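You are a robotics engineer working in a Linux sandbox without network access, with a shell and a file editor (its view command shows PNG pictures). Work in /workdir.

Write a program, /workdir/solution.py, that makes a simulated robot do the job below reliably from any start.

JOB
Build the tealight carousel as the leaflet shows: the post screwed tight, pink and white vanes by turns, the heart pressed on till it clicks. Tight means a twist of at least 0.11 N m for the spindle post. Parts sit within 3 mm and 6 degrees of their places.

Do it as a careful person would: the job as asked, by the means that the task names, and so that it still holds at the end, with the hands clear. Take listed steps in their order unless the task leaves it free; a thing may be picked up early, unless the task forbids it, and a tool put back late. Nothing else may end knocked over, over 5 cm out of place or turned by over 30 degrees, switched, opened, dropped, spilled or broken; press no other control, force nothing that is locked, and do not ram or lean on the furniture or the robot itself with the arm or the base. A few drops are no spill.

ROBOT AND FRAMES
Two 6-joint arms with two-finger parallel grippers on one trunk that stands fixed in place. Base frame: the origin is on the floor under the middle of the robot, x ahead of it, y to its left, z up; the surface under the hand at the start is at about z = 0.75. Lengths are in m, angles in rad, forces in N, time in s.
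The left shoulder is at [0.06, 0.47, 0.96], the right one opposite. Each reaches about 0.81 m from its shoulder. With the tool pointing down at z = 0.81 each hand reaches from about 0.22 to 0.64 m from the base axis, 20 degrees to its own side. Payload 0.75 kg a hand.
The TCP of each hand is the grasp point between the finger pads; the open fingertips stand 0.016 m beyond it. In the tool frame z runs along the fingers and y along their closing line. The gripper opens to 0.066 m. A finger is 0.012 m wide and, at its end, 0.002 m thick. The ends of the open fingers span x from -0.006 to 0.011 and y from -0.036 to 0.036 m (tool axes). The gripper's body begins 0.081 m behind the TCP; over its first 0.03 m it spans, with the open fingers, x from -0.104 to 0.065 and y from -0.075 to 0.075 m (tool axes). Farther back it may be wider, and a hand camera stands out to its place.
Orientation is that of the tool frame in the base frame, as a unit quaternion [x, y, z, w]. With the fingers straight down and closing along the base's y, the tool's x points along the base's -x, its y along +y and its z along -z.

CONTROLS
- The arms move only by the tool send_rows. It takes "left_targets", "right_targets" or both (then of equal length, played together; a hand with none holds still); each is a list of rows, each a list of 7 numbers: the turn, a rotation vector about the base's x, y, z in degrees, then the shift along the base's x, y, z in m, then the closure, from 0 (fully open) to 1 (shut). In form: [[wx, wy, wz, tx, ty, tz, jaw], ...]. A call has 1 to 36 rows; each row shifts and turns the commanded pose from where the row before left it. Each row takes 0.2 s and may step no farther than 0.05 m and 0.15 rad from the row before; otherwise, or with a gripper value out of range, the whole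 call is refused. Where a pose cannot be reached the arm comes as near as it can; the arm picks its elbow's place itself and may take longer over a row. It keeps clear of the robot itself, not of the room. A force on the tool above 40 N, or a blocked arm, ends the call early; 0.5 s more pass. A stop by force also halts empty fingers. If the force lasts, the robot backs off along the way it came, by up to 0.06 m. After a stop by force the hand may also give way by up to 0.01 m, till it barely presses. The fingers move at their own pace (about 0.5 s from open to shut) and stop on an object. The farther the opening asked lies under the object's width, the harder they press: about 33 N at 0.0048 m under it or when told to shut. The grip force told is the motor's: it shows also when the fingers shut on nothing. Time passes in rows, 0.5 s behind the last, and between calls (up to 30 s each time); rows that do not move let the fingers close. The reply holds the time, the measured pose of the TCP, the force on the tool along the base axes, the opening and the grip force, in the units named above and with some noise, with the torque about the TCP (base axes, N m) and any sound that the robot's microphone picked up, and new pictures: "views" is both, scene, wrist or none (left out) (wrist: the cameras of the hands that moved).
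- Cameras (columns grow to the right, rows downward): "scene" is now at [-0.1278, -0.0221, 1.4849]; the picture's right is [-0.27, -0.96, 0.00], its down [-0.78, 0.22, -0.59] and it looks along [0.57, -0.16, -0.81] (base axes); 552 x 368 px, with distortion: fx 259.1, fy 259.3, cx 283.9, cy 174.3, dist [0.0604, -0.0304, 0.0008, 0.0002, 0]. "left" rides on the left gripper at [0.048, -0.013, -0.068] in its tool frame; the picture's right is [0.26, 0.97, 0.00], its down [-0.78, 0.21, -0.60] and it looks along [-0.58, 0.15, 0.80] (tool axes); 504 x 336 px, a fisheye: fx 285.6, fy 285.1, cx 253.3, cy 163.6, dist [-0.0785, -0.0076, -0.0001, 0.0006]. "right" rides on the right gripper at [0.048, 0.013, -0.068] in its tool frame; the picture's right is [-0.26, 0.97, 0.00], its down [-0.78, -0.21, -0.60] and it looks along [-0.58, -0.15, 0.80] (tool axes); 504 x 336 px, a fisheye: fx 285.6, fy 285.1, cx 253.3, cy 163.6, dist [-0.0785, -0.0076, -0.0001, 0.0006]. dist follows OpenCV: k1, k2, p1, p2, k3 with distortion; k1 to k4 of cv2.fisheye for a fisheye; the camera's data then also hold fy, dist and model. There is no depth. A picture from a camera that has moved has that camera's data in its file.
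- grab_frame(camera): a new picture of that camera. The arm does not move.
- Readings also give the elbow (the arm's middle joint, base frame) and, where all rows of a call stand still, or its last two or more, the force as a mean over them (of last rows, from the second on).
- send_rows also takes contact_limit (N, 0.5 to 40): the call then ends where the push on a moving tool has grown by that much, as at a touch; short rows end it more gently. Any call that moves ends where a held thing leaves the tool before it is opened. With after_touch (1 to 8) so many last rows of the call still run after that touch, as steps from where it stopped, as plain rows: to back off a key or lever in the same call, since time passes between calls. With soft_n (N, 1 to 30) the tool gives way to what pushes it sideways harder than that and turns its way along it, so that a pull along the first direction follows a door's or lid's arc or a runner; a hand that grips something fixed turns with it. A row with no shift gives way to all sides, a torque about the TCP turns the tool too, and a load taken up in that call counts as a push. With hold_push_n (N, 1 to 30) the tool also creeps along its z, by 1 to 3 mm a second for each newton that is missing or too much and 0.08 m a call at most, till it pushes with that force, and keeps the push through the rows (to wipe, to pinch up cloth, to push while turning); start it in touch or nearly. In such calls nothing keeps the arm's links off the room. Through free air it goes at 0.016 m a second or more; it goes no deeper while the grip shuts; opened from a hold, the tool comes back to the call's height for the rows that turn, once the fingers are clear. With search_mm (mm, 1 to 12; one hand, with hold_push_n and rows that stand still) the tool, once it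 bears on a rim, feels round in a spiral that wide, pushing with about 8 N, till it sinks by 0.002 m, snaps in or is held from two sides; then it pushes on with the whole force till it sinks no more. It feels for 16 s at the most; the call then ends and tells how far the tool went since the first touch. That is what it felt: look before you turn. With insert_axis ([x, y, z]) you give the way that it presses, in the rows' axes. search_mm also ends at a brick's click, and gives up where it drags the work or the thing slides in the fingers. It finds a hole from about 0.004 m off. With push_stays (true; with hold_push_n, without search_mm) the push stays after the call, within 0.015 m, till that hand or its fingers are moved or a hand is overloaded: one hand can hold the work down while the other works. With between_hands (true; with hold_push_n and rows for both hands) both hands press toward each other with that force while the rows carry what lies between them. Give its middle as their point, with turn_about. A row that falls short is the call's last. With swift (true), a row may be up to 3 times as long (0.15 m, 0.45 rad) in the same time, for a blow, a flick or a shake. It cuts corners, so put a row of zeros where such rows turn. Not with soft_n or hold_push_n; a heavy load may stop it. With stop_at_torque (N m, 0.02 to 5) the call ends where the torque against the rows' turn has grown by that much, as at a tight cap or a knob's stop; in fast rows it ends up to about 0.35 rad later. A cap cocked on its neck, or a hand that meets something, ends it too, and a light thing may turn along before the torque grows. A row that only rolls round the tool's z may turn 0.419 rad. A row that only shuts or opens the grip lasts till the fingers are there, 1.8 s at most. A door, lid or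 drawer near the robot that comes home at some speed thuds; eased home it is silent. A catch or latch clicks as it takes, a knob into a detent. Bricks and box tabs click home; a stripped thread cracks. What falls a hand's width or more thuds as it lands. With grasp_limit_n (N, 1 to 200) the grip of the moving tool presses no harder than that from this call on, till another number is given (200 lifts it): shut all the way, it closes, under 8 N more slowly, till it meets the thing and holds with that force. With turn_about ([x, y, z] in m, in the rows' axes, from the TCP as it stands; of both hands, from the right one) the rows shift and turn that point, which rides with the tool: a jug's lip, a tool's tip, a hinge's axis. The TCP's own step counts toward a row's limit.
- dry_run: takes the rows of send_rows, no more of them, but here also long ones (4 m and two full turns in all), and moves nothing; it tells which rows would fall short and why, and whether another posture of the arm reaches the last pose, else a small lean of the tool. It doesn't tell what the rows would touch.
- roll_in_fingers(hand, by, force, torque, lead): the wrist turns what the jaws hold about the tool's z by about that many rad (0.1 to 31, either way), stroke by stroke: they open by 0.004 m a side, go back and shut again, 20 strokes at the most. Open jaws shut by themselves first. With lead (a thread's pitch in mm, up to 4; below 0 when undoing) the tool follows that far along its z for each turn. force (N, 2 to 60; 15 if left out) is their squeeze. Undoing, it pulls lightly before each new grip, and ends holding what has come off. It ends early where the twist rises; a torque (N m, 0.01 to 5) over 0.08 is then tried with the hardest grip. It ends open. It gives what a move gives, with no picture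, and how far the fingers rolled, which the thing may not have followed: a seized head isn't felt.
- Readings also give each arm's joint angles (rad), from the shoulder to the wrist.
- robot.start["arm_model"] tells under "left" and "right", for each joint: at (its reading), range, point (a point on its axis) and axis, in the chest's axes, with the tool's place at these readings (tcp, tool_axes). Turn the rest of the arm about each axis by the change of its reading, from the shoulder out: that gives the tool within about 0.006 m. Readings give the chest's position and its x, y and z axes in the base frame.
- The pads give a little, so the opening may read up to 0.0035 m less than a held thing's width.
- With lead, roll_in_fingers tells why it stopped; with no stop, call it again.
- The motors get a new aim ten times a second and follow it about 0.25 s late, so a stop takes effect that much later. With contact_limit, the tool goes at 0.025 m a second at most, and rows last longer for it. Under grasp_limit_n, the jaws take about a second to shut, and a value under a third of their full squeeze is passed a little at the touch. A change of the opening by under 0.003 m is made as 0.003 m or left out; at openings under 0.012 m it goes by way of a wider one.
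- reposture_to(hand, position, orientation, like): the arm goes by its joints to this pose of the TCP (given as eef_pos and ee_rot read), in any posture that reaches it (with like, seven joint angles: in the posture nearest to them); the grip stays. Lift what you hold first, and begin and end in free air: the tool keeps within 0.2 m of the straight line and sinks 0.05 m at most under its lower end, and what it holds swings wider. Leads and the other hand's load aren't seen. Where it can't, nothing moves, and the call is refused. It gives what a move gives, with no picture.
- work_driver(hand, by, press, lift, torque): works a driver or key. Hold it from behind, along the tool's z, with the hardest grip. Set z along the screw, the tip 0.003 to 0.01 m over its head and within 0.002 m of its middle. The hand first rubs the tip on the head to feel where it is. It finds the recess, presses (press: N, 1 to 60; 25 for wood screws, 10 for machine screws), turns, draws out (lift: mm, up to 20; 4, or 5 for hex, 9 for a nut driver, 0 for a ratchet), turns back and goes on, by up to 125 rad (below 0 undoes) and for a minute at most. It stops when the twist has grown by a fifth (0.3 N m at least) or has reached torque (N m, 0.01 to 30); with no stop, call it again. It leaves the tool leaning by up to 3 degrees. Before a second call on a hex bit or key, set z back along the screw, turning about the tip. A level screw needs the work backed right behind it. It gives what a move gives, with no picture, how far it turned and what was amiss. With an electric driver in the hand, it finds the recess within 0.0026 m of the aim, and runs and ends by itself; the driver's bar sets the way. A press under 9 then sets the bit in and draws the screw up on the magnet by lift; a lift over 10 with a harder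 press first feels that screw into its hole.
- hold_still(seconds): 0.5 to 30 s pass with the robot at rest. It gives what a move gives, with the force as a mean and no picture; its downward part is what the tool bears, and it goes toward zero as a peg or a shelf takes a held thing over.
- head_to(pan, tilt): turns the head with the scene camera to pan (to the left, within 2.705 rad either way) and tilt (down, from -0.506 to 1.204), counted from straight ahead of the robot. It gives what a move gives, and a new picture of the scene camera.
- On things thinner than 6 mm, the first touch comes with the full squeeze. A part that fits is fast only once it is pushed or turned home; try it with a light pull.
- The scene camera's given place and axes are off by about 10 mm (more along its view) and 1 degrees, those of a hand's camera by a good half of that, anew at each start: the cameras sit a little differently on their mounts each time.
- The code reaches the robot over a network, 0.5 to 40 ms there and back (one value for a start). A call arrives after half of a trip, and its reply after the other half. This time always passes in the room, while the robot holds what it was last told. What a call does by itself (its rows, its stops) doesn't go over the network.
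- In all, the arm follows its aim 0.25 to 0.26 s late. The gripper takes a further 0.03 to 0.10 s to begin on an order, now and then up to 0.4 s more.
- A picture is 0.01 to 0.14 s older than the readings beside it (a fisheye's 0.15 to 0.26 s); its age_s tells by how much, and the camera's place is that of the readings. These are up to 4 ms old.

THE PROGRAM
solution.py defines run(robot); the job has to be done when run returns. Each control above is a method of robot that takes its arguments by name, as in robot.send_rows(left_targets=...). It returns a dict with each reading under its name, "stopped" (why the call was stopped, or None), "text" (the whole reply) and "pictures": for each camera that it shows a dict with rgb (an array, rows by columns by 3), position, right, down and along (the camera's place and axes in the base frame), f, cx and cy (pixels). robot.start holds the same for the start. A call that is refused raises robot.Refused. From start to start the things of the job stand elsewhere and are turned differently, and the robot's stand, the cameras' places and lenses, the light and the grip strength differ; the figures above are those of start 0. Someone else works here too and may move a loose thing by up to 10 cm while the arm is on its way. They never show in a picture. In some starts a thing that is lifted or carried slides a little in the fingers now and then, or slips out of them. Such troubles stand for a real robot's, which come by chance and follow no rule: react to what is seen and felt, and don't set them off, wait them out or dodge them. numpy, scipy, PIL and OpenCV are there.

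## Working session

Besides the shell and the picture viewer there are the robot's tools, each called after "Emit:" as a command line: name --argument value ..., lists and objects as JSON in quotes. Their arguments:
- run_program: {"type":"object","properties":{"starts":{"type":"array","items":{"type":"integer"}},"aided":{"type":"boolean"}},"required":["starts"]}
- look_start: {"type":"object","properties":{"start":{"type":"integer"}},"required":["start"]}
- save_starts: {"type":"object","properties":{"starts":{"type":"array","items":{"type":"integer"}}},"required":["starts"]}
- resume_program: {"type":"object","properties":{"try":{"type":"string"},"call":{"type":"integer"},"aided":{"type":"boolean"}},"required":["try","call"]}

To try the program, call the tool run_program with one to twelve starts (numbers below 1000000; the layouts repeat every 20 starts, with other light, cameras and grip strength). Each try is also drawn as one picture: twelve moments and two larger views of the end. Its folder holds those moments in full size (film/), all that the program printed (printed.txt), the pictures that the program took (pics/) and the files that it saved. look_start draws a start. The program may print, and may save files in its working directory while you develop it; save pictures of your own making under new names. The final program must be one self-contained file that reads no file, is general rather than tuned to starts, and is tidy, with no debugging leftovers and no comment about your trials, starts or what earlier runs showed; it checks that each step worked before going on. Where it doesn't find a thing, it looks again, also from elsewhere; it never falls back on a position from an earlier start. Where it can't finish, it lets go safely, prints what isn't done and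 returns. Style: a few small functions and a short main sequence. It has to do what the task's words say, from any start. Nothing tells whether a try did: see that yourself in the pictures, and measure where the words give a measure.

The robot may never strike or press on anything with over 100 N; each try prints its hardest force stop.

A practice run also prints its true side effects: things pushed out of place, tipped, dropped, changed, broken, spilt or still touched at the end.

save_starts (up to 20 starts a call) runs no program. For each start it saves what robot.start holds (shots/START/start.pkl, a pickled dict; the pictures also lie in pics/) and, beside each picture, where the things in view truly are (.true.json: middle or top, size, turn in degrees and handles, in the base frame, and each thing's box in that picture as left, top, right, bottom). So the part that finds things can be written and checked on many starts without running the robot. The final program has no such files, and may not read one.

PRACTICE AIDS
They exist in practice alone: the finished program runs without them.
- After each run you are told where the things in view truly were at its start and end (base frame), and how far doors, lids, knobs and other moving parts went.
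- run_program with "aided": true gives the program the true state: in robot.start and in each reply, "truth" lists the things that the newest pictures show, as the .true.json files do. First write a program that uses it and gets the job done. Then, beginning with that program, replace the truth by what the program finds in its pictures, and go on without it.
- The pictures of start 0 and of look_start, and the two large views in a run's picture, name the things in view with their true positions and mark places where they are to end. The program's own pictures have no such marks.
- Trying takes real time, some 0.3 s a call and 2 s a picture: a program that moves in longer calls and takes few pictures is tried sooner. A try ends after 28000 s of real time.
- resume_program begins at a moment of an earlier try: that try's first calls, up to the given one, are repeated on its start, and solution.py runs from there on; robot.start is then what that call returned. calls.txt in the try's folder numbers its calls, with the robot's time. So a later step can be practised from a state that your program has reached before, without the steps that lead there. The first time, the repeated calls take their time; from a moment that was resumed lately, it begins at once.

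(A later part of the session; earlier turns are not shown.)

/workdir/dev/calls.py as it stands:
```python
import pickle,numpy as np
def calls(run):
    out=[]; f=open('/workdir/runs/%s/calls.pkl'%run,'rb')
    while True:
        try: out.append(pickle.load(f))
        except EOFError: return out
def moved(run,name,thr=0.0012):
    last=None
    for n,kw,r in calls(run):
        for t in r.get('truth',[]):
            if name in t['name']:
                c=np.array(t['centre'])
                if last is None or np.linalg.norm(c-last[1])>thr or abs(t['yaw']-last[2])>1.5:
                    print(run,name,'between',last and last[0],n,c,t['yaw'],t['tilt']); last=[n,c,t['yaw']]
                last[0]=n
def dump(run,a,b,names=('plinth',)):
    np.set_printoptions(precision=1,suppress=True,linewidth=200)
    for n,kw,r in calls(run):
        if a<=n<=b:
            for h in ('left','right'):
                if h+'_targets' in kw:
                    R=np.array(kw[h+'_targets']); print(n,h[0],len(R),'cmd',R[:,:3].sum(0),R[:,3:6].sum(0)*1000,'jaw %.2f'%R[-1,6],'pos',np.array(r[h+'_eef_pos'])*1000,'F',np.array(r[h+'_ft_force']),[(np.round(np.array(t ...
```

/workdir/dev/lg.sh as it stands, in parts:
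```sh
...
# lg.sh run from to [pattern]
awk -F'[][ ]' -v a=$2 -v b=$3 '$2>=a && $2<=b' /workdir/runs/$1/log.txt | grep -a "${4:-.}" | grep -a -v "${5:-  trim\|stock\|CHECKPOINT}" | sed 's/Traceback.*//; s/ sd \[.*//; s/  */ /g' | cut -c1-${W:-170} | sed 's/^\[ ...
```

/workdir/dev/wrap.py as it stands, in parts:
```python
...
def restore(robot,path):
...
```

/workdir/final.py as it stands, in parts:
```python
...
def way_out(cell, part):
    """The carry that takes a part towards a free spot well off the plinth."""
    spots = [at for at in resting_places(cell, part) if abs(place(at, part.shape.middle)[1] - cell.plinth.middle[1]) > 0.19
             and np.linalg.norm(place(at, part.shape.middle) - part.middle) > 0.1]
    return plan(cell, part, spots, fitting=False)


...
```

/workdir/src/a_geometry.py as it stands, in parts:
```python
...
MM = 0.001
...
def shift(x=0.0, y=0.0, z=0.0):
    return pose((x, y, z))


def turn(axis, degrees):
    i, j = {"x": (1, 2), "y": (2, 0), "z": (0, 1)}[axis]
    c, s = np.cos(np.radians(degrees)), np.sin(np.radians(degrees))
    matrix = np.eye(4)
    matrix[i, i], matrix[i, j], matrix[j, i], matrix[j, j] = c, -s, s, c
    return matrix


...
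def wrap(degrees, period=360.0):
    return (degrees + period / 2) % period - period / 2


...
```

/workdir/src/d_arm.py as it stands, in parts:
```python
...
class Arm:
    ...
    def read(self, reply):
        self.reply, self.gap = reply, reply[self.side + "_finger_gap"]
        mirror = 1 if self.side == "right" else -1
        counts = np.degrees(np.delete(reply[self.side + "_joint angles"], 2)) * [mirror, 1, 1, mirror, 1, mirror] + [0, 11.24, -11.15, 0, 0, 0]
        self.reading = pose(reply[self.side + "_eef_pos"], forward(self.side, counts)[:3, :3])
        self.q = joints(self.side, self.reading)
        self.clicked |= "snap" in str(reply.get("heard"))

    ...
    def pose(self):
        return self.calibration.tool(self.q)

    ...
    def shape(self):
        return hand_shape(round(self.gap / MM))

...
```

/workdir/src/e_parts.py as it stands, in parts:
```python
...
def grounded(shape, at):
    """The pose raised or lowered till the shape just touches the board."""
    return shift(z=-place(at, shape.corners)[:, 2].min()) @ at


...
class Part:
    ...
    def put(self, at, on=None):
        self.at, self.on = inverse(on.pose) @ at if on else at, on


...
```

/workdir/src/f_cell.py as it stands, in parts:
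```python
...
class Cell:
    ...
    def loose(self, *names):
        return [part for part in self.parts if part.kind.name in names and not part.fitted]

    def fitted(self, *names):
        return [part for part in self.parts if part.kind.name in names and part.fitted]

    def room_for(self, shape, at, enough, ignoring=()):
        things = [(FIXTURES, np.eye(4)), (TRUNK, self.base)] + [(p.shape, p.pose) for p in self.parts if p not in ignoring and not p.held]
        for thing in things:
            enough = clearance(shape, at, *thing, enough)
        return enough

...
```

```bash
cd /workdir; cat dev/lib.py; for f in dev/t5[2-9].py dev/t6*.py; do echo "#### $f"; head -c 900 $f; done; ls runs/038_start66/stock* runs/038_start71/stock* runs/038_start69/stock* runs/038_start67/stock*
```

```text
import glob,pickle,time,json,os
for _f in sorted(glob.glob('/workdir/src/*.py')): exec(compile(open(_f).read(),_f,'exec'))
exec(open('/workdir/dev/plot.py').read())
np.set_printoptions(precision=3, suppress=True, linewidth=200)
def draw(view, items, scale=3, crop=None, screens=(), centre=None, flip=True, gamma=1.0):
    im = cv2.resize((255*(view.rgb/255)**gamma).astype(np.uint8)[..., ::-1], None, fx=scale, fy=scale, interpolation=cv2.INTER_CUBIC)
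    allp=[]
    for k,(shape, at) in enumerate(items):
        seen = shape.outline((inverse(at) @ view.pose)[:3, 3]); P=place(at, shape.points[seen]); allp.append(view.project(P))
        px = view.project(P[view.shows(P,screens)]) if len(P) else []
        for p in (np.array(px) + 0.5) * scale - 0.5:
            cv2.circle(im, tuple(int(x) for x in (p * 16).round()), 14, [(0,255,0),(0,0,255),(255,0,0),(0,255,255)][k%4 if len(items)<5 else 0], -1, cv2.LINE_AA, 4)
    if crop:
        c=(allp[0].min(0)+allp[0].max(0))/2*scale if centre is None else view.project(np.array(centre))*scale
        im=cv2.getRectSubPix(im,crop,(float(c[0]),float(c[1])))
    return np.ascontiguousarray(im[::-1,::-1]) if flip and view.fisheye else im
def cam(p): return pose(p['position'],Rotation.from_matrix(np.c_[p['right'],p['down'],p['along']]).as_matrix())
def rd(r,h): return pose(r[h+'_eef_pos'],Rotation.from_quat(r[h+'_ee_rot']).as_matrix())
#### dev/t52.py
import glob,re,sys,numpy as np
for d in sorted(sum([glob.glob('/workdir/runs/%s_*'%a) for a in sys.argv[1:]],[])):
    held=None;k=0
    for l in open(d+'/log.txt'):
        if 'gripped' in l: held=re.search(r'gripped (.*?) (left|right)',l)[1]; k=0
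        if any(x in l for x in ('laying',' lower',' feel','TROUBLE','DONE','NOT SEATED')): held=None
        m=re.search(r'fit (\d+) (.*?) sup (\S+) n (\d+) \[(.*?)\] \[(.*?)\]',l)
        if m and m[2]==held:
            t=np.array(m[5].split(),float); r=np.array(m[6].split(),float); k+=1
            if (np.linalg.norm(t)>2.2 or np.linalg.norm(r)>5) and not(held=='tealight' and (t[2]<-6 or k==1 and np.linalg.norm(r)<7)): print(d[-11:],l.split()[0],held,'k',k,m[3],m[4],t,r)
#### dev/t53.py
exec(open('/workdir/dev/calls.py').read())
import sys,glob,os,collections
keys=collections.Counter()
for d in sorted(sum([glob.glob('/workdir/runs/%s_*'%a) for a in sys.argv[1:]],[])):
    run=os.path.basename(d); hits=[]
    if not os.path.exists(d+'/calls.pkl'): continue
    for n,kw,r in calls(run):
        for k in r:
            keys[k]+=1
            if 'reach' in k or 'clear' in k: hits.append((n,k[:5],str(r[k])[-90:],np.round(np.degrees(r[k.split()[0]+'_joint angles'][0]))))
    if hits: print(run,len(hits),[h[0] for h in hits],hits[0],hits[-1])
print([(k,v) for k,v in keys.items() if v<5000])
#### dev/t54.py
exec(open('/workdir/dev/wrap.py').read()); exec(open('/workdir/dev/calls.py').read())
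import sys
class A(Arm):
    def __init__(s,side): s.side=side
def q_of(r,h):
    a=A(h); a.read(r); return a
for run,ns in (('035_start59',(174,175,176,185,231,289,1023,1024,1025,1026,1027,1028,1029)),('035_start64',(360,361,362,363,364,418))):
    for n,kw,r in calls(run):
        if n in ns:
            a=q_of(r,'right'); w=a.reading[:3,3]-HAND*a.reading[:3,2]; R=np.array(kw.get('right_targets',[[0]*7]))
            print(n,'q',a.q.round(0),'wrist',w.round(3),'tcp',a.reading[:3,3].round(3),len(R),R[:,3:6].sum(0).round(3),[v[-95:] for k,v in r.items() if 'reach' in k])
# closest unflagged wrists
W=[]
for d in sorted(glob.glob('/workdir/runs/035_*')):
    for n,kw,r in calls(os.path.basename(d)):
        for h in ('left','right'):
            if h+'_targets' in kw and not any('reach' in k for k in r):
#### dev/t55.py
exec(open('/workdir/dev/wrap.py').read()); exec(open('/workdir/dev/calls.py').read())
class A(Arm):
    def __init__(s,side): s.side=side
rows=[]
H=hand_shape(40); cam=np.array([[-0.111,0,-0.095],[-0.111,0,-0.145]])
for d in sorted(glob.glob('/workdir/runs/035_*')):
    last=None
    for n,kw,r in calls(os.path.basename(d)):
        for h in ('left','right'):
            if h+'_targets' in kw:
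                a=A(h); a.read(r); bad=any('reach' in k and 'body' in r[k] for k in r)
                P=place(a.reading,cam); k=np.argmin(P[:,0]); 
                if (bad or P[k,0]<0.23) and (last is None or np.abs(a.q-last).max()>3 or bad and not lb):
                    rows.append((bad,d[-2:],n,h[0],P[k].round(3),a.q.round(0))); last=a.q; lb=bad
rows.sort(key=lambda r:r[4][0])
for i,r in enumerate(rows):
    if i<30 or r[0]: print(i,*r)
#### dev/t56.py
exec(open('/workdir/dev/calls.py').read())
import sys,re
for run in sys.argv[1:]:
    C={n:r for n,kw,r in calls(run)}
    for m in re.finditer(r'\[(\d+) .*DROPPED (.*?) phase (\d) \[(.*?)\]',open('/workdir/runs/%s/log.txt'%run).read()):
        n=int(m[1]); at=np.array(m[4].split(),float); 
        pl=[t for k in sorted(C) if k<=n for t in C[k].get('truth',[]) if 'plinth' in t['name']][-1]['centre']; o=np.array([pl[0],pl[1],0.759])
        seen=[t for k in range(n,n+30) if k in C for t in C[k].get('truth',[]) if m[2] in t['name']]
        before=[t for k in range(n-60,n-6) if k in C for t in C[k].get('truth',[]) if m[2] in t['name']]
        new=[t for t in seen if all(np.linalg.norm(np.array(t['centre'])-b['centre'])>0.002 for b in before)] or seen
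        t=new[-1] if new else None
        print(run[-2:],n,m[2],m[3],at.round(),'->',t and (((np.array(t['centre'])-o)*1000).round(),t['ti#### dev/t57.py
exec(open('/workdir/dev/wrap.py').read())
import sys
cell = restore(None, sys.argv[1])
part = [p for p in cell.parts if p.held][0]; holder = part.on; arm = cell.other(holder)
spot = part.pose[:3,3] - float(sys.argv[2]) * MM * UP; across = holder.eye - spot
print(part.kind.name, spot, holder.side, holder.q, angle(holder.pose[:3,2], -UP), heading(holder.pose[:3,2]), arm.shoulder)
for distances,tilts in (((0.16, 0.19, 0.23),(10, 22, 34, 46)),((0.28,0.34),(10,22,34,46,58))):
    tools = np.array([viewpoint(spot, aim(azimuth, tilt, roll), distance) for azimuth in range(0, 360, 15) for tilt in tilts for roll in (-30, 0, 30) for distance in distances])
    eyes = (tools @ arm.calibration.lens())[:, :3, 3]
    ok = np.isfinite(strain(arm.calibration.rough_joints(tools)))
    screens = cell.bulk(holder, holder.pose)[:1]
    around = spot + 6 * MM * np.array([[1, 0, 0.3], [-1, 0, 0.3], [0, 1, 0.3]#### dev/t58.py
exec(open('/workdir/dev/wrap.py').read())
import sys
for ck in sys.argv[1:]:
    cell = restore(None, ck)
    part = [p for p in cell.parts if p.held][0]; holder = part.on; arm = cell.other(holder)
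    spot = part.pose[:3,3] - 7 * MM * UP
    arm.swing = lambda path: print('path', len(path), 'eye dist', np.linalg.norm((arm.calibration.tool(path[-1]) @ arm.calibration.lens())[:3,3] - spot), angle((arm.calibration.tool(path[-1]) @ arm.calibration.lens())[:3,3] - spot, holder.eye - spot))
    t=time.time(); watch(cell, arm, spot, holder.eye - spot); print(time.time()-t)
    hub = cell.plinth.pose @ POST_HOME @ HUB_HOME
    for a in cell.arms.values():
        print(a.side, heading(hub[:3,3]-a.shoulder), window(a, hub[:3,3], PUSHER), [window(a, hub[:3,3], pose([-0.07, 0, 0.008]) @ aim(s, 45) @ pose(-TIP)) for s in (-35,35)])
#### dev/t59.py
exec(open('/workdir/dev/wrap.py').read())
for c in [(.49,-.065),(.49,.085),(.54,-.065),(.54,-.015),(.54,.035),(.58,0)]:
    centre=np.array([*c,.759+.119])
    for side in SHOULDERS:
        h=heading(centre-SHOULDERS[side]); out=[]
        for tilt,skew in ((45,0),(45,-25),(45,25),(45,-45),(45,45),(55,-45),(55,45)):
            hold=pose([-0.07, 0, 0.008]) @ aim(skew, tilt) @ pose(-TIP)
            az=h+np.arange(-120,121,5); f=az[strain(joints(side,np.array([pose(centre)@turn('z',a)@hold for a in az])))<3]
            out.append((int(f[0]),int(f[-1])) if len(f) else None)
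        print(c,side[0],int(h),out)
# clearances at entry
hub=np.eye(4)
for tilt,skew in ((45,0),(45,25),(45,45),(55,45)):
  for way in (1,-1):
    hold=pose([-0.07, 0, 0.008]) @ aim(-way*skew, tilt) @ pose(-TIP); r=[]
    for lead in range(10,50,4):
        v0=turn('z',180+way*lead)@SOCKETS[0]; v1=turn('z',180+way*(l#### dev/t6.py
exec(open('/workdir/dev/base1.py').read()); exec(open('/workdir/dev/v0.py').read())
from scipy.optimize import least_squares
D=pickle.load(open('d4/all.pkl','rb')); idx,C,sd,P,objs=pickle.load(open('d4/ba.pkl','rb'))
def toolpose(e):
    r=e['r'];h=e['h']; return pose(r[h+'_eef_pos'],Rotation.from_quat(r[h+'_ee_rot']).as_matrix())
def frames(h,q):
    s=SG[h]; q=np.degrees(q)
    A=rz(s*q[0]); e=SH[h]+A@ry(q[1]+np.degrees(EO))@[0,0,L1]
    B=A@ry(q[1]+q[2]); w=e+B@[0,0,L2]; B2=B@rz(s*q[3]); R=B2@ry(q[4])
    return [SH[h],SH[h],e,w,w,w],[s*UP,A[:,1],A[:,1],s*B[:,2],B2[:,1],s*R[:,2]],e,w,w+R[:,2]*L3
def grav(h,q):
    pts,axs,e,w,t=frames(h,q)
    masses=[((SH[h]+e)/2,0.8,1),((e+w)/2,0.75,2),(w+(t-w)*0.45,0.9,5)]
    return np.array([sum(axs[j]@np.cross(c-pts[j],[0,0,-9.81*m]) for c,m,k in masses if j<=k) for j in range(6)])
for h in ('right','left'):
  sel=[k for k,i in enumerate(idx) if#### dev/t60.py
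exec(open('/workdir/dev/wrap.py').read())
rng=np.random.default_rng(0); note=lambda *a:0
cell=restore(None,'runs/038_start73/ck_1131.pkl'); base=[p for p in cell.parts if 'vane' not in p.kind.name]; hub=cell.fitted('hub')[0]
roots={s:a.calibration.root.copy() for s,a in cell.arms.items()}
H=[];N=[0];STUCK=[0]
def spin(cell,hub,degrees):
    way, centre, options = np.sign(degrees), hub.pose[:3, 3], []
    for k, arm, vane in itertools.product(range(3),cell.arms.values(), cell.fitted(*VANE_NAMES)):
        first, last = W[arm.side][k]
        gap = wrap(heading(-vane.pose[:3, 0]) - 30 * way)
        start = np.clip(gap, first - 5, last + 5)
        if abs(start - gap) < 5:
            options.append((min(abs(degrees) + 14, way * ((last if way > 0 else first) - start)), arm, start))
    reach, arm, start = max(options, key=lambda option: option[0], default=(0, None, 0))
    H.append((round(#### dev/t61.py
exec(open('/workdir/dev/wrap.py').read())
import re,collections
D=pickle.load(open('runs/041_start3/dry.pkl','rb')); C=[]; why=collections.Counter()
for side,path,text in D:
    m=re.search(r'\(row (\d+): (.*?); short by (\S+) m',text)
    why[m and m[2]]+=1
    if m and 'body' in m[2] and int(m[1])>6: C.append((side,shift(float(m[3]))@path[int(m[1])-1]))
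    elif not m: C.append((None,path[-1]))
print(why)
H=hand_shape(33)
rows=[]
for side,t in C:
    P=place(t,H.points); k=np.argmin(P[:,0]+0.3*P[:,2]); q=joints(side or 'left',t)
    if side: rows.append((P[k,2],side[0],np.round(t[:3,3]*1000).astype(int),int(angle(t[:3,2],-UP)),int(q[5]),np.round(P[k]*1000).astype(int),np.round(H.points[k]*1000).astype(int)))
for r in sorted(rows,key=lambda r:r[0])[::3]: print(*r[1:])
from scipy.optimize import minimize
def cl(x):
    B=Shape(Piece(box(-200,x[0],-600,600),0,x[1],spacing=1000))
    retur#### dev/t62.py
exec(open('/workdir/dev/t61.py').read().split('H=hand_shape')[0])
exec(open('/workdir/dev/calls.py').read())
P=[(s,t,1) for s,t in C if s]
why=collections.Counter()
for d in sorted(glob.glob('runs/03[458]_*'))+['runs/040_start74']:
    for n,kw,r in calls(d[5:]):
        for h in SHOULDERS:
            if h+'_targets' in kw:
                o=[v for k,v in r.items() if k.startswith(h) and 'out of reach' in k]
                if o: why[re.search(r'\(row \d+: (.*?)[;)]',o[0])[1]]+=1
                t=rd(r,h)
                if t[0,3]<0.42: P.append((h,t,2*int(bool(o) and 'body' in o[0])))
print(why,len(P))
def limbs(s,t):
    q=joints(s,t); return np.r_[place(t,hand_shape(33).points),place(pose(SHOULDERS[s])@turn('z',q[0])@turn('y',q[1])@shift(z=UPPER_ARM)@turn('y',q[2]),FOREARM_SHAPE.points)]
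L=[limbs(s,t) for s,t,k in P]; K=np.array([k for s,t,k in P])
for x0 in (150,160,170):
    for z0runs/038_start66/stock_165.pkl
runs/038_start66/stock_203.pkl
runs/038_start66/stock_243.pkl
runs/038_start66/stock_347.pkl
runs/038_start66/stock_387.pkl
runs/038_start66/stock_41.pkl
runs/038_start66/stock_427.pkl
runs/038_start67/stock_1038.pkl
runs/038_start67/stock_1078.pkl
runs/038_start67/stock_1116.pkl
runs/038_start67/stock_1154.pkl
runs/038_start67/stock_1194.pkl
runs/038_start67/stock_1232.pkl
runs/038_start67/stock_1272.pkl
runs/038_start67/stock_1312.pkl
runs/038_start67/stock_1352.pkl
runs/038_start67/stock_1392.pkl
runs/038_start67/stock_1430.pkl
runs/038_start67/stock_1470.pkl
runs/038_start67/stock_1510.pkl
runs/038_start67/stock_1548.pkl
runs/038_start67/stock_1588.pkl
runs/038_start67/stock_1626.pkl
runs/038_start67/stock_1667.pkl
runs/038_start67/stock_1711.pkl
runs/038_start67/stock_41.pkl
runs/038_start67/stock_575.pkl
runs/038_start67/stock_652.pkl
runs/038_start67/stock_87.pkl
runs/038_start69/stock_145.pkl
runs/038_start69/stock_41.pkl
runs/038_start69/stock_487.pkl
runs/038_start69/stock_544.pkl
runs/038_start69/stock_584.pkl
runs/038_start69/stock_624.pkl
runs/038_start69/stock_664.pkl
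runs/038_start69/stock_704.pkl
runs/038_start69/stock_744.pkl
runs/038_start71/stock_268.pkl
runs/038_start71/stock_326.pkl
runs/038_start71/stock_366.pkl
runs/038_start71/stock_406.pkl
runs/038_start71/stock_41.pkl
runs/038_start71/stock_446.pkl
runs/038_start71/stock_486.pkl
runs/038_start71/stock_526.pkl
```

```bash
cd /workdir; sed -n '/DROPPED/,$p' runs/038_start66/log.txt | grep -v "reg \|trim\|relax" | cut -c1-260 | sed 's/Traceback.*//; s/|.*//' | head -60; cat dev/t38.py
```

```text
[123 232s 311r] DROPPED tealight phase 2 [-35.25 -36.52  63.81] gap 0.0
[123 232s 311r] TROUBLE it slipped out le "/workdir/src/j_main.py", line 84, in build 
[123 232s 311r] CHECKPOINT trouble
[165 310s 405r]    fit 026 plinth sup 0.66 n 7693 [-0.03 -0.09  0.22] [0.  0.  0.1] sd [0.07 0.06 0.06]
[165 310s 417r] stock 0 13 [('post', [91.0, 150.0], np.float32(0.72)), ('hub', [91.0, -336.0], np.float32(0.84)), ('heart', [134.0, 76.0], np.float32(0.67)), ('pink vane', [60.0, 275.0], np.float32(0.92)), ('pink vane', [-10.0, -326.0], np.float32(0.95)), ('pi
[203 396s 522r] stock 1 13 [('post', [91.0, 150.0], np.float32(0.72)), ('hub', [91.0, -336.0], np.float32(0.84)), ('heart', [134.0, 76.0], np.float32(0.67)), ('pink vane', [60.0, 275.0], np.float32(0.92)), ('pink vane', [-10.0, -326.0], np.float32(0.95)), ('pi
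[243 476s 620r] stock 2 13 [('post', [91.0, 150.0], np.float32(0.72)), ('hub', [91.0, -336.0], np.float32(0.84)), ('heart', [134.0, 76.0], np.float32(0.67)), ('pink vane', [60.0, 275.0], np.float32(0.92)), ('pink vane', [-10.0, -326.0], np.float32(0.95)), ('pi
[243 476s 620r] CHECKPOINT stock
[243 476s 620r] MISSING ['tealight']
[243 476s 620r] STEP a tealight in its ring
[243 476s 620r] plan tealight right True 14 gap 0.049 roll 0 [-160.07   40.88    0.97] 1 [-38.36 -37.7   16.54] 0
[246 484s 630r]    fit 027 tealight sup 1.00 n 50 [-3.25  0.05  1.63] [-1.7  0.3 -0.1] sd [0.88 0.4  0.71]
[249 490s 637r]    fit 028 tealight sup 1.00 n 50 [ 1.84 -2.59 -0.7 ] [ 0.5  0.8 -0. ] sd [0.32 0.47 0.46]
[249 490s 637r]    fit 029 tealight sup 0.86 n 100 [ 1.02  1.42 -1.59] [ 0.  -1.9 -0.1] sd [0.19 0.17 0.15]
[256 500s 649r] gripped tealight right 0.0365 0.038 12.8 [ 0.2  -1.52 -0.8   2.63 -6.55 -2.65]
[258 503s 656r]    fit 030 tealight sup 1.00 n 57 [-0.3  -0.29  0.77] [0.6 0.3 0. ] sd [0.3  0.41 0.29]
[262 512s 680r]    fit 031 plinth sup 0.74 n 1153 [ 0.14 -0.49  0.  ] [-0. -0. -0.] sd [0.09 0.09 0.07]
[262 512s 680r]    fit 032 tealight sup 0.77 n 103 [-1.97 -2.31  1.62] [-8.2  7.6  0. ] sd [0.26 0.23 0.13]
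[262 512s 680r]   miss [ 0.23 -0.36 15.65 -7.66  7.21 -0.14]
[275 531s 721r]    fit 033 plinth sup 0.74 n 1071 [-0.29 -0.29 -0.12] [-0. -0.  0.] sd [0.09 0.1  0.06]
[275 531s 721r]    fit 034 tealight sup 0.16 n 108 [ 5.5  -0.49  3.85] [-2.1  6.5  0.3] sd [0.82 2.35 0.95]
[277 534s 734r]    fit 035 plinth sup 0.74 n 1019 [ 0.05  0.01 -0.08] [ 0. -0.  0.] sd [0.1  0.1  0.07]
[277 534s 735r]    fit 036 tealight sup 0.38 n 109 [ 6.17 -3.53 -0.39] [-8.3  1.9 -0.1] sd [0.37 1.36 0.47]
[277 534s 735r]   miss [ 8.34 -1.64  3.49 -6.87  0.58  0.55]
[290 553s 780r]    fit 037 plinth sup 0.80 n 1036 [-0.23  0.36  0.06] [-0.  -0.  -0.2] sd [0.1  0.1  0.06]
[290 553s 780r]    fit 038 tealight sup 0.11 n 109 [-1.14 -1.14  0.92] [ 0.6 -0.5  0. ] sd [0.34 0.53 0.46]
[292 557s 789r]    fit 039 plinth sup 0.75 n 996 [ 0.05  0.05 -0.02] [-0.  -0.   0.1] sd [0.09 0.1  0.06]
[292 557s 790r]    fit 040 tealight sup 0.06 n 101 [-1.09 -0.08 -0.26] [-0.  -0.3 -0. ] sd [0.39 0.66 0.47]
[294 560s 797r]    fit 041 plinth sup 0.81 n 1018 [-0.1  -0.16 -0.02] [-0. -0. -0.] sd [0.1  0.1  0.06]
[294 560s 798r]    fit 042 tealight sup 0.23 n 109 [-0.99 -1.22  1.01] [ 0.6 -0.3  0. ] sd [0.29 0.54 0.51]
[294 560s 798r] TROUBLE the tealight or the plinth is not where it should be 
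[294 560s 798r] CHECKPOINT trouble
[297 565s 805r]    fit 043 tealight sup 0.00 n 52 [0. 0. 0.] [0. 0. 0.] sd [0.7 0.7 0.7]
[299 569s 813r]    fit 044 tealight sup 0.23 n 46 [-0.24 -2.82 -1.04] [ 0.3 -1.9  0.1] sd [2.38 0.75 1.1 ]
[301 573s 817r]   laying [ 1.11  0.38  0.45 -0.31 -0.83 -1.38] [-0.5 -1.5  0.1]
[307 583s 831r]    fit 045 tealight sup 0.97 n 100 [-1.97  6.08 -0.67] [-0.8 -0.8 52.7] sd [0.16 0.16 0.11]
[307 583s 831r] CHECKPOINT laid
[347 666s 946r]    fit 046 plinth sup 0.67 n 7819 [ 0.35 -0.61  0.03] [0.  0.  0.1] sd [0.05 0.06 0.06]
[347 666s 956r] stock 0 13 [('post', [91.0, 150.0], np.float32(0.74)), ('hub', [90.0, -336.0], np.float32(0.83)), ('heart', [134.0, 75.0], np.float32(0.85)), ('pink vane', [61.0, 275.0], np.float32(0.91)), ('pink vane', [-20.0, -139.0], np.float32(0.79)), ('pi
[387 755s 1069r] stock 1 13 [('post', [91.0, 150.0], np.float32(0.74)), ('hub', [90.0, -336.0], np.float32(0.83)), ('heart', [134.0, 75.0], np.float32(0.85)), ('pink vane', [61.0, 275.0], np.float32(0.91)), ('pink vane', [-20.0, -139.0], np.float32(0.79)), ('p
[427 842s 1177r] stock 2 13 [('post', [91.0, 150.0], np.float32(0.74)), ('hub', [90.0, -336.0], np.float32(0.83)), ('heart', [134.0, 75.0], np.float32(0.85)), ('pink vane', [61.0, 275.0], np.float32(0.91)), ('pink vane', [-20.0, -139.0], np.float32(0.79)), ('p
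[427 842s 1177r] CHECKPOINT stock
[427 842s 1177r] MISSING ['tealight']
[427 842s 1177r] END [('pink tealight', [0.528, 0.073, 0.786], -91.0, 0), ('pink tealight', [0.36, -0.079, 0.77], 57.0, 0), ('pink tealight', [0.451, 0.073, 0.786], 40.0, 0), ('pink tealight', [0.451, -0.004, 0.786], 36.0, 0), ('rotor hub', [0.58, -0.301, 0.76
"""offline: whole plan incl. make_room on the detected layouts"""
exec(open('/workdir/dev/t27.py').read().split("def do(")[0])
OUT=[]
def note(*a): pass
def pick(cell,part,carry):
    st=max(strain(carry.arm.calibration.rough_joints(np.array([part.pose@carry.roll@carry.grasp.tool,carry.to@carry.grasp.tool]))))
    OUT.append(carry.arm.side[0].upper()+'t'*int(carry.gap<carry.grasp.width+.008 and carry.gap<OPEN)+'!'*int(st>2))
def lay_down(cell,p,at):
    at=max([at@rolled(-r) for r in p.kind.rolls],key=lambda a:max(a[2,:3]@r[2,:3] for r in p.kind.rests))
    if 'vane' in p.kind.name and abs(heading(at[2,[2,1]])+100)<3: at=grounded(p.shape,pose(at[:3,3])@turn('z',heading(at[:3,0]))@lying(-74,-6))
    OUT.append('>'+('%d'%heading(at[2,[2,1]]) if 'vane' in p.kind.name else '')); p.put(at)
_ca=free_up
def free_up(cell,p):
    OUT.append('[%s@%d,%d:'%(p.kind.name[0],*p.middle[:2]*1000)); r=_ca(cell,p); OUT.append(']'); return r
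def note(*a):
    if a[0]=='clear away': OUT.append(a[1][:2])
def do(cell,name,goals,final=None):
    OUT.append(' '+name[0])
    try: p,c=prepare(cell,name,goals); pick(cell,p,c); p.put(final if final is not None else c.to)
    except Trouble: OUT.append('FAIL'); p=cell.loose(name)[0]; p.put(goals[0])
    p.fitted=True
for n in map(int,sys.argv[1:]):
    cell=fake(n); t0=time.time(); OUT.clear()
    cell.plinth=Part(KINDS['plinth'],np.eye(4)); cell.parts=[cell.plinth]+cell.parts
    for k in range(4): do(cell,'tealight',[r@y for r in vacant(cell.plinth,RINGS,cell.fitted('tealight')) for y in about(0,20)])
    OUT.append(' '); make_room(cell); do(cell,'post',[POST_SET@y for y in about(0,15)],POST_HOME)
    H=POST_HOME@HUB_HOME; do(cell,'hub',[H@y for y in about(30,60)],H)
    for k,name in zip((0,2,4,1,3,5),sorted(VANE_NAMES*3)): do(cell,name,vane_seats(cell,H[:3,3]),H@SOCKETS[k])
    do(cell,'heart',heart_seats(cell,H[:3,3]))
    print(n,''.join(OUT),'%.0fs'%(time.time()-t0),flush=True)
```

```bash
cd /workdir; rm -f v/*.png; cat dev/mont.py | head -20; python - <<'E'
import cv2,numpy as np
d='runs/038_start68/fits/'
ims=[cv2.imread(d+'%03d.jpg'%k)[:, :480] for k in (45,46,48,49,35,36)]
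cv2.imwrite('v/a.png',np.vstack([np.hstack(ims[:3]),np.hstack(ims[3:])]))
E
```

```text
import sys,cv2,numpy as np
# usage: mont.py out scale cols rot files...
out,sc,cols,rot=sys.argv[1],float(sys.argv[2]),int(sys.argv[3]),int(sys.argv[4])
ims=[]
for f in sys.argv[5:]:
    im=cv2.imread(f)
    if rot and 'scene' not in f: im=im[::-1,::-1]
    im=cv2.resize(im,(int(504*sc),int(336*sc)),interpolation=cv2.INTER_CUBIC)
    cv2.putText(im,f.split('/')[-1][:-4],(5,20),0,0.6,(0,255,255),2)
    ims.append(im)
while len(ims)%cols: ims.append(ims[0]*0)
cv2.imwrite(out,np.vstack([np.hstack(ims[i:i+cols]) for i in range(0,len(ims),cols)]))
```

View /workdir/v/a.png

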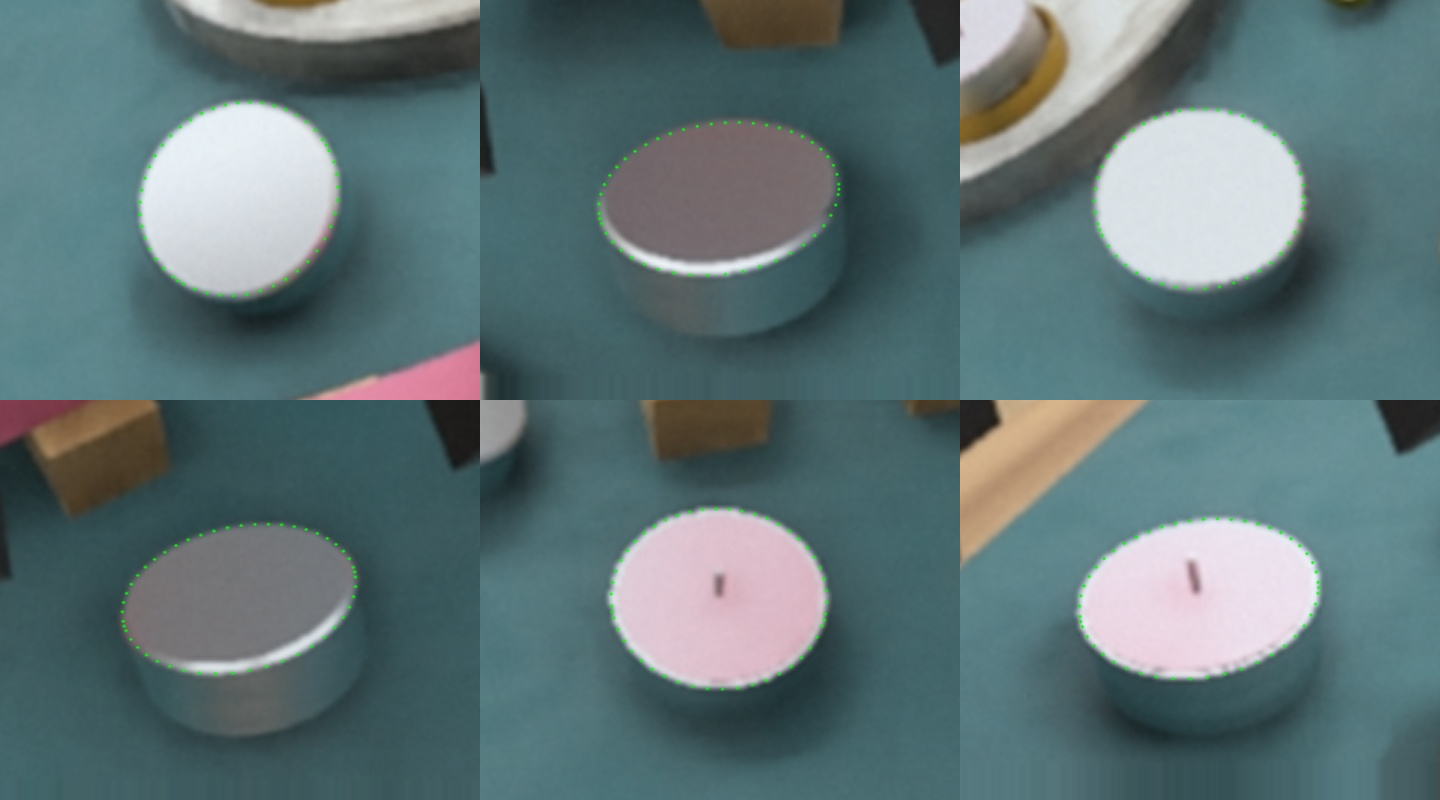

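```bash
cd /workdir; grep -v "reg \|relax" runs/040_start74/log.txt | cut -c1-200 | sed 's/Traceback.*//; s/|.*//' | head -90; diff <(cat /tmp/src_039/*.py) <(cat src/*.py) | head -80
```

```text
[42 1975s 2714r] adopted ['plinth', 'tealight', 'tealight', 'tealight', 'tealight', 'post', 'hub', 'pink vane', 'white vane', 'pink vane', 'white vane', 'pink vane', 'white vane']
[82 2054s 2828r]    fit 001 plinth sup 0.73 n 6526 [-0.74 -0.45  0.39] [ 0.  -0.  -1.4] sd [0.06 0.06 0.05]
[82 2054s 2828r]    fit 002 hub sup 0.79 n 517 [ 0.04 -0.43  0.28] [ 0.5 -0.9 -0.9] sd [0.13 0.12 0.06]
[82 2054s 2829r] stock 0 14 [('heart', [162.0, -138.0], np.float32(0.86))]
[82 2054s 2829r] CHECKPOINT stock
[82 2054s 2829r] plan heart right True 33 gap 0.0268 roll 0 [ 176.99 -123.56    2.12] 82 [ -0.71  -0.9  143.97] 0
[85 2060s 2837r]    fit 003 heart sup 0.83 n 104 [ 1.11 -0.76  0.77] [-1.7 -2.7 -1.1] sd [0.31 0.59 0.58]
[88 2065s 2844r]    fit 004 heart sup 0.80 n 99 [-0.29  0.06 -0.45] [0.6 0.1 0.2] sd [0.45 0.4  0.34]
[88 2065s 2844r]    fit 005 heart sup 0.77 n 203 [ 0.41  0.49 -0.23] [ 0.   0.  -0.1] sd [0.19 0.21 0.23]
[90 2068s 2848r]       trim [ 1.42 -1.1   0.05] [-7.1 -1.9  0.5]
[91 2069s 2850r]       trim [ 0.36 -1.81  0.47] [ 2.7  0.2 -1.1]
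[92 2071s 2851r]       trim [-1.01 -0.07 -0.92] [ 0.8  0.7 -0.3]
[93 2072s 2853r]       trim [-0.89 -0.27 -1.87] [ 0.9  2.  -0.2]
[94 2074s 2855r]       trim [ 0.88 -0.07  0.75] [ 3.3  1.5 -2.4]
[95 2074s 2856r] gripped heart right 0.0156 0.0158 23.2 [ 0.7   0.3   0.67  3.25 -6.7   2.15]
[97 2078s 2863r]    fit 006 heart sup 0.10 n 68 [ 0.32 -0.16  0.27] [-0.1  0.3  0.2] sd [0.5  0.54 0.54]
[97 2078s 2863r] TROUBLE the heart is not where it should be [([0.65, -0.154, 0.81], -58.0, 79)]
[97 2078s 2863r] CHECKPOINT trouble
[100 2082s 2870r]    fit 007 heart sup 0.26 n 77 [-0.02 -2.25 -8.69] [ 0.2 14.9 -5. ] sd [0.73 0.58 0.42]
[102 2089s 2884r]    fit 008 heart sup 0.13 n 68 [ 0.07 -0.25  0.09] [0.1 0.1 0.2] sd [0.63 0.45 0.5 ]
[103 2092s 2888r]       trim [ 2.15 -3.64 -5.89] [-1.4 -3.2  0.6]
[104 2093s 2891r]       trim [ 2.03 -2.84 -5.15] [ -2.9 -10.7   3.5]
[105 2094s 2894r]       trim [ 1.18 -4.8  -4.65] [1.1 2.4 1.1]
[106 2096s 2896r]       trim [ 1.03 -3.78 -4.22] [-0.4 -3.7  3.7]
[107 2097s 2899r]   laying [-1.06  3.84  4.74 12.59 -2.8   1.44] [0.2 1.5 2.3]
[113 2108s 2917r]    fit 009 heart sup 0.79 n 210 [-7.16 -8.07 -4.63] [ -1.6  -0.8 -21.6] sd [0.14 0.17 0.22]
[113 2108s 2917r] CHECKPOINT laid
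[155 2184s 3030r]    fit 010 plinth sup 0.71 n 6572 [-0.02  0.12 -0.04] [-0.  -0.  -0.1] sd [0.07 0.07 0.06]
[155 2184s 3031r]    fit 011 hub sup 0.81 n 605 [-0.43 -0.09  0.12] [-0.3 -0.5 -1. ] sd [0.13 0.11 0.09]
[155 2184s 3032r] stock 0 14 [('heart', [-140.0, 82.0], np.float32(0.83))]
[155 2184s 3032r] CHECKPOINT stock
[155 2184s 3032r] plan heart left True 34 gap 0.0268 roll 0 [-118.78   78.24    7.98] 91 [ -1.2   -0.86 144.04] 0
[159 2196s 3049r]    fit 012 heart sup 0.85 n 115 [0.04 0.5  1.43] [-1.1 -2.6 -0.7] sd [0.15 0.69 0.63]
[163 2203s 3058r]    fit 013 heart sup 0.86 n 122 [-0.12 -0.32 -0.03] [ 0.3 -0.6  0.2] sd [0.22 0.2  0.68]
[163 2203s 3058r]    fit 014 heart sup 0.85 n 238 [ 0.06 -0.02 -0.17] [-0.5  0.1  0. ] sd [0.08 0.18 0.29]
[166 2205s 3061r]       trim [ 19.94  -4.49 -47.5 ] [-0.2  2.4 -2.4]
[168 2207s 3063r]       trim [ 19.56  -4.1  -48.03] [-0.4  1.2 -1.2]
[170 2208s 3065r]       trim [ 19.75  -4.01 -47.68] [-1.   2.2 -1.7]
[172 2210s 3067r]       trim [ 19.67  -3.9  -47.38] [-0.5  3.  -1.8]
[174 2211s 3070r]       trim [ 19.57  -4.01 -47.48] [-0.4  1.6 -1.8]
[176 2213s 3072r]       trim [ 19.58  -3.98 -47.08] [-0.1  2.6 -1.1]
[180 2216s 3076r]       trim [ 27.48  -4.8  -56.21] [-0.3  1.  -1.7]
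[182 2217s 3078r]       trim [ 27.49  -4.9  -55.91] [-0.8  2.3 -2.6]
[184 2218s 3080r]       trim [ 26.76  -3.28 -56.82] [ 0.3  2.4 -2. ]
[186 2220s 3081r] TROUBLE the fingers do not get round the heart [([0.351, 0.068, 0.767], -101.0, 95)]
[186 2220s 3081r] CHECKPOINT trouble
[225 2298s 3182r]    fit 015 plinth sup 0.71 n 6264 [-0.17 -0.14  0.29] [ 0.  0. -0.] sd [0.06 0.06 0.06]
[225 2298s 3182r]    fit 016 hub sup 0.77 n 506 [0.36 0.12 0.06] [ 0.6 -0.3  1.5] sd [0.12 0.11 0.08]
[225 2298s 3183r] stock 0 14 [('heart', [-140.0, 83.0], np.float32(0.78))]
[225 2298s 3183r] CHECKPOINT stock
[225 2298s 3183r] plan heart right True 34 gap 0.0268 roll 0 [-118.92   78.57   11.14] 95 [ -0.97  -0.9  144.39] 0
[228 2309s 3191r]    fit 017 heart sup 0.84 n 112 [ 1.66  1.5  -2.68] [-4.   0.7 -0.1] sd [0.33 0.56 0.62]
[232 2317s 3196r]    fit 018 heart sup 0.83 n 123 [-0.55 -0.58  0.22] [0.3 0.1 0.6] sd [0.22 0.19 0.66]
[232 2317s 3196r]    fit 019 heart sup 0.84 n 235 [-0.05 -0.    0.41] [ 0.3  0.2 -0.1] sd [0.12 0.19 0.29]
[235 2319s 3198r]       trim [ 22.77  -6.4  -52.94] [ -2.7 -14.8   0.9]
[237 2321s 3199r]       trim [ 22.37  -6.3  -51.95] [ -2.5 -13.3  -0.8]
[239 2322s 3200r]       trim [ 22.34  -7.49 -52.42] [ -2.8 -11.3  -1. ]
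[241 2324s 3201r]       trim [ 21.94  -9.46 -50.71] [ 1.7 11.6  0.9]
[243 2325s 3203r]       trim [ 20.99 -10.96 -50.7 ] [ 2.7 11.3  0.8]
[245 2326s 3204r]       trim [ 20.56 -10.87 -51.33] [ 0.4 -6.   0.4]
[249 2329s 3207r]       trim [ 28.14 -13.64 -59.76] [ 1.8  9.  -0.6]
[251 2331s 3209r]       trim [ 27.3  -15.16 -59.43] [ 2.7 11.3 -0.9]
[253 2332s 3210r]       trim [ 27.32 -15.06 -60.22] [ -2.9 -10.7  -0.4]
[255 2334s 3212r] TROUBLE the fingers do not get round the heart [([0.351, 0.068, 0.767], -101.0, 95)]
[255 2334s 3212r] CHECKPOINT trouble
[295 2423s 3330r]    fit 020 plinth sup 0.74 n 6819 [-0.04 -0.12 -0.04] [-0.  0. -0.] sd [0.06 0.06 0.05]
[295 2423s 3331r]    fit 021 hub sup 0.85 n 367 [-0.29 -0.31 -0.13] [-0.4  0.  -0.8] sd [0.14 0.13 0.09]
[295 2423s 3332r] stock 0 14 [('heart', [-139.0, 83.0], np.float32(0.85))]
[295 2423s 3332r] CHECKPOINT stock
245a246
> TRUNK = Shape(Piece(box(-100, 165, -600, 600), 600, 855, spacing=200))
452,453c453,454
<     def __init__(self, side, board, mount):
<         self.side, self.root, self.mount = side, inverse(board) @ pose(SHOULDERS[side]), mount
---
>     def __init__(self, side, base, mount):
>         self.side, self.root, self.mount = side, base @ pose(SHOULDERS[side]), mount
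519c520
<     def __init__(self, robot, side, board):
---
>     def __init__(self, robot, side, base):
524c525
<         self.calibration = Calibration(side, board, inverse(self.reading) @ camera_of(robot.start["pictures"][side]))
---
>         self.calibration = Calibration(side, base, inverse(self.reading) @ camera_of(robot.start["pictures"][side]))
710c711
<     pinches((0, 1.5 * sign, 8.5), 15.8, [turn("z", 90 * sign)], (36, 44, 52), True, EITHER_WAY)
---
>     pinches((0, 1.5 * sign, 8.5), 15.8, [turn("z", 90 * sign)], [52], True, EITHER_WAY)
855,856c856,857
<         self.board = board = find_board(view, shift(0.5, 0, 0.759), spread((70, 100, 0.1), (0.01, 0.01, 8)))
<         self.arms = {side: Arm(robot, side, board) for side in SHOULDERS}
---
>         self.base = inverse(find_board(view, shift(0.5, 0, 0.759), spread((70, 100, 0.1), (0.01, 0.01, 8))))
>         self.arms = {side: Arm(robot, side, self.base) for side in SHOULDERS}
868c869
<         things = [(FIXTURES, np.eye(4))] + [(p.shape, p.pose) for p in self.parts if p not in ignoring and not p.held]
---
>         things = [(FIXTURES, np.eye(4)), (TRUNK, self.base)] + [(p.shape, p.pose) for p in self.parts if p not in ignoring and not p.held]
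```

```bash
cd /workdir; grep -h "plan heart" runs/03[458]_*/log.txt | awk '{print $7,$8}' | sort | uniq -c; cat > dev/t63.py <<'E'
exec(open('/workdir/dev/wrap.py').read())
import sys
note=lambda *a:0
rng=np.random.default_rng(0)
cell=restore(None,'runs/040_start74/ck_155.pkl')
name=sys.argv[1]
if name=='heart': part=cell.loose('heart')[0]
else:
    part=cell.fitted('white vane')[0]; part.fitted=False; cell.parts.remove(cell.loose('heart')[0])
for r in (100,115,130,145,160,180):
    out=[];t=time.time()
    for k in range(24):
        while True:
            az=rng.uniform(0,360); rest=part.kind.rests[rng.integers(len(part.kind.rests))]
            at=turn('z',az)@shift(r*MM)@grounded(part.shape,turn('z',rng.uniform(0,360))@rest@pose(-part.shape.middle))
            if cell.room_for(part.shape,at,MM,[part])>=0: break
        part.put(at)
        c=way_out(cell,part); out.append((int(wrap(az)),bool(c)))
    print(r,sum(o[1] for o in out),'/24 blocked at',sorted(o[0] for o in out if not o[1]),'%.0fs'%(time.time()-t),flush=True)
E
export OMP_NUM_THREADS=1; (timeout 550 python dev/t63.py heart > /tmp/h.txt 2>&1 & timeout 550 python dev/t63.py vane > /tmp/v.txt 2>&1; wait); cat /tmp/h.txt /tmp/v.txt
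```

```text
      1 False 37
      3 False 38
      3 False 40
      1 False 52
      1 False 53
      1 False 54
      1 False 55
      1 False 56
      1 False 57
      1 True 33
     13 True 34
      6 True 35
100 11 /24 blocked at [-118, -49, -42, -30, -16, -15, -6, 3, 32, 60, 137, 137, 138] 19s
115 19 /24 blocked at [-7, -1, 8, 45, 61] 11s
130 18 /24 blocked at [-27, -8, 4, 6, 14, 26] 9s
145 20 /24 blocked at [-57, -3, 1, 39] 8s
160 19 /24 blocked at [-37, -36, -23, 4, 29] 8s
180 21 /24 blocked at [-26, 0, 27] 7s
100 10 /24 blocked at [-154, -148, -90, -63, -62, -32, -31, -31, -26, -8, 5, 6, 12, 14] 59s
115 21 /24 blocked at [-31, -3, 1] 26s
130 19 /24 blocked at [-23, 0, 4, 27, 53] 30s
145 19 /24 blocked at [-30, -26, 2, 2, 30] 36s
160 20 /24 blocked at [-10, -6, 10, 10] 25s
180 21 /24 blocked at [-50, -4, 44] 24s
```

```bash
cd /workdir; python dev/t56.py 038_start67 038_start70 038_start72 038_start73 2>&1 | cut -c1-150; grep -h "stock 0\|CHECKPOINT stock" runs/038_start70/log.txt | cut -c1-300 | tail -4;  grep -h "stock 0\|CHECKPOINT stock" runs/038_start67/log.txt | cut -c1-200 | sed -n '9,14p'; grep END runs/038_start67/log.txt | grep -o "('heart[^)]*)"
```

```text
67 537 pink vane 3 [-129.  201.   26.] -> (array([-129.,  203.,    7.]), 40)
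67 596 pink vane 3 [-128. -319.   14.] -> (array([-129., -319.,    7.]), 40)
67 997 heart 2 [-13. -36. 277.] -> (array([  19., -103.,   12.]), 76)
70 436 pink vane 2 [   8. -132.  126.] -> (array([ -25., -111.,   12.]), 170)
70 496 pink vane 2 [-72. 291.  74.] -> (array([-127.,  246.,   12.]), 170)
70 551 pink vane 1 [-126.  245.   47.] -> (array([ -25., -111.,   12.]), 170)
70 631 pink vane 1 [110. 274.  34.] -> (array([104., 263.,   7.]), 40)
70 692 pink vane 2 [-130.  319.   86.] -> (array([-128.,  363.,    2.]), 23)
72 98 tealight 1 [-154.  140.   32.] -> (array([-152.,  141.,   11.]), 0)
72 240 tealight 1 [-152.  141.   61.] -> (array([-38., -38.,  27.]), 0)
72 759 white vane 3 [-43. -37. 167.] -> (array([-134.,  -32.,    7.]), 40)
72 891 white vane 2 [-34.  79. 249.] -> (array([-46.,  98.,  19.]), 80)
72 999 white vane 2 [ 21. 129. 176.] -> (array([-20., 139.,  11.]), 75)
72 1126 white vane 1 [-21. 136.  61.] -> (array([-18., 142.,  11.]), 75)
72 1217 white vane 2 [ 35. 209. 122.] -> (array([ 35., 227.,  11.]), 132)
72 1399 heart 3 [  1.  -2. 188.] -> (array([73., 14., 25.]), 79)
73 241 white vane 3 [ 109. -200.   33.] -> (array([ 104., -205.,   11.]), 75)
73 567 pink vane 1 [-131.  212.   55.] -> (array([-136.,  216.,    7.]), 40)
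73 658 pink vane 1 [ -34. -171.   70.] -> (array([ -31., -145.,   12.]), 170)
73 766 pink vane 3 [ -13. -321.   31.] -> (array([  -8., -325.,   11.]), 75)
73 821 pink vane 1 [-126. -316.   61.] -> (array([-119., -312.,    7.]), 40)
73 930 pink vane 2 [-130. -321.   49.] -> (array([-129., -338.,    7.]), 40)
73 1007 pink vane 2 [ -52. -164.  143.] -> (array([ -20., -178.,   12.]), 170)
[1239 2794s 4047r] stock 0 14 [('heart', [132.0, -232.0], np.float32(0.8)), ('pink vane', [-25.0, -111.0], np.float32(0.87)), ('white vane', [-34.0, 170.0], np.float32(0.93)), ('white vane', [18.0, 316.0], np.float32(0.92)), ('white vane', [-43.0, -322.0], np.float32(0.88))]
[1239 2794s 4047r] CHECKPOINT stock
[1277 2897s 4199r] stock 0 14 [('heart', [132.0, -232.0], np.float32(0.88)), ('pink vane', [-26.0, -111.0], np.float32(0.9)), ('white vane', [-34.0, 170.0], np.float32(0.94)), ('white vane', [18.0, 316.0], np.float32(0.92)), ('white vane', [-44.0, -323.0], np.float32(0.93))]
[1277 2897s 4199r] CHECKPOINT stock
[1038 2175s 3332r] stock 0 14 [('heart', [20.0, -103.0], np.float32(0.74))]
[1038 2175s 3332r] CHECKPOINT stock
[1078 2264s 3447r] stock 0 13 []
[1154 2415s 3647r] CHECKPOINT stock
[1194 2496s 3771r] stock 0 14 [('heart', [21.0, -103.0], np.float32(0.54))]
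[1194 2496s 3771r] CHECKPOINT stock
('heart finial', [0.56, -0.118, 0.771], -41.0, 76)
```

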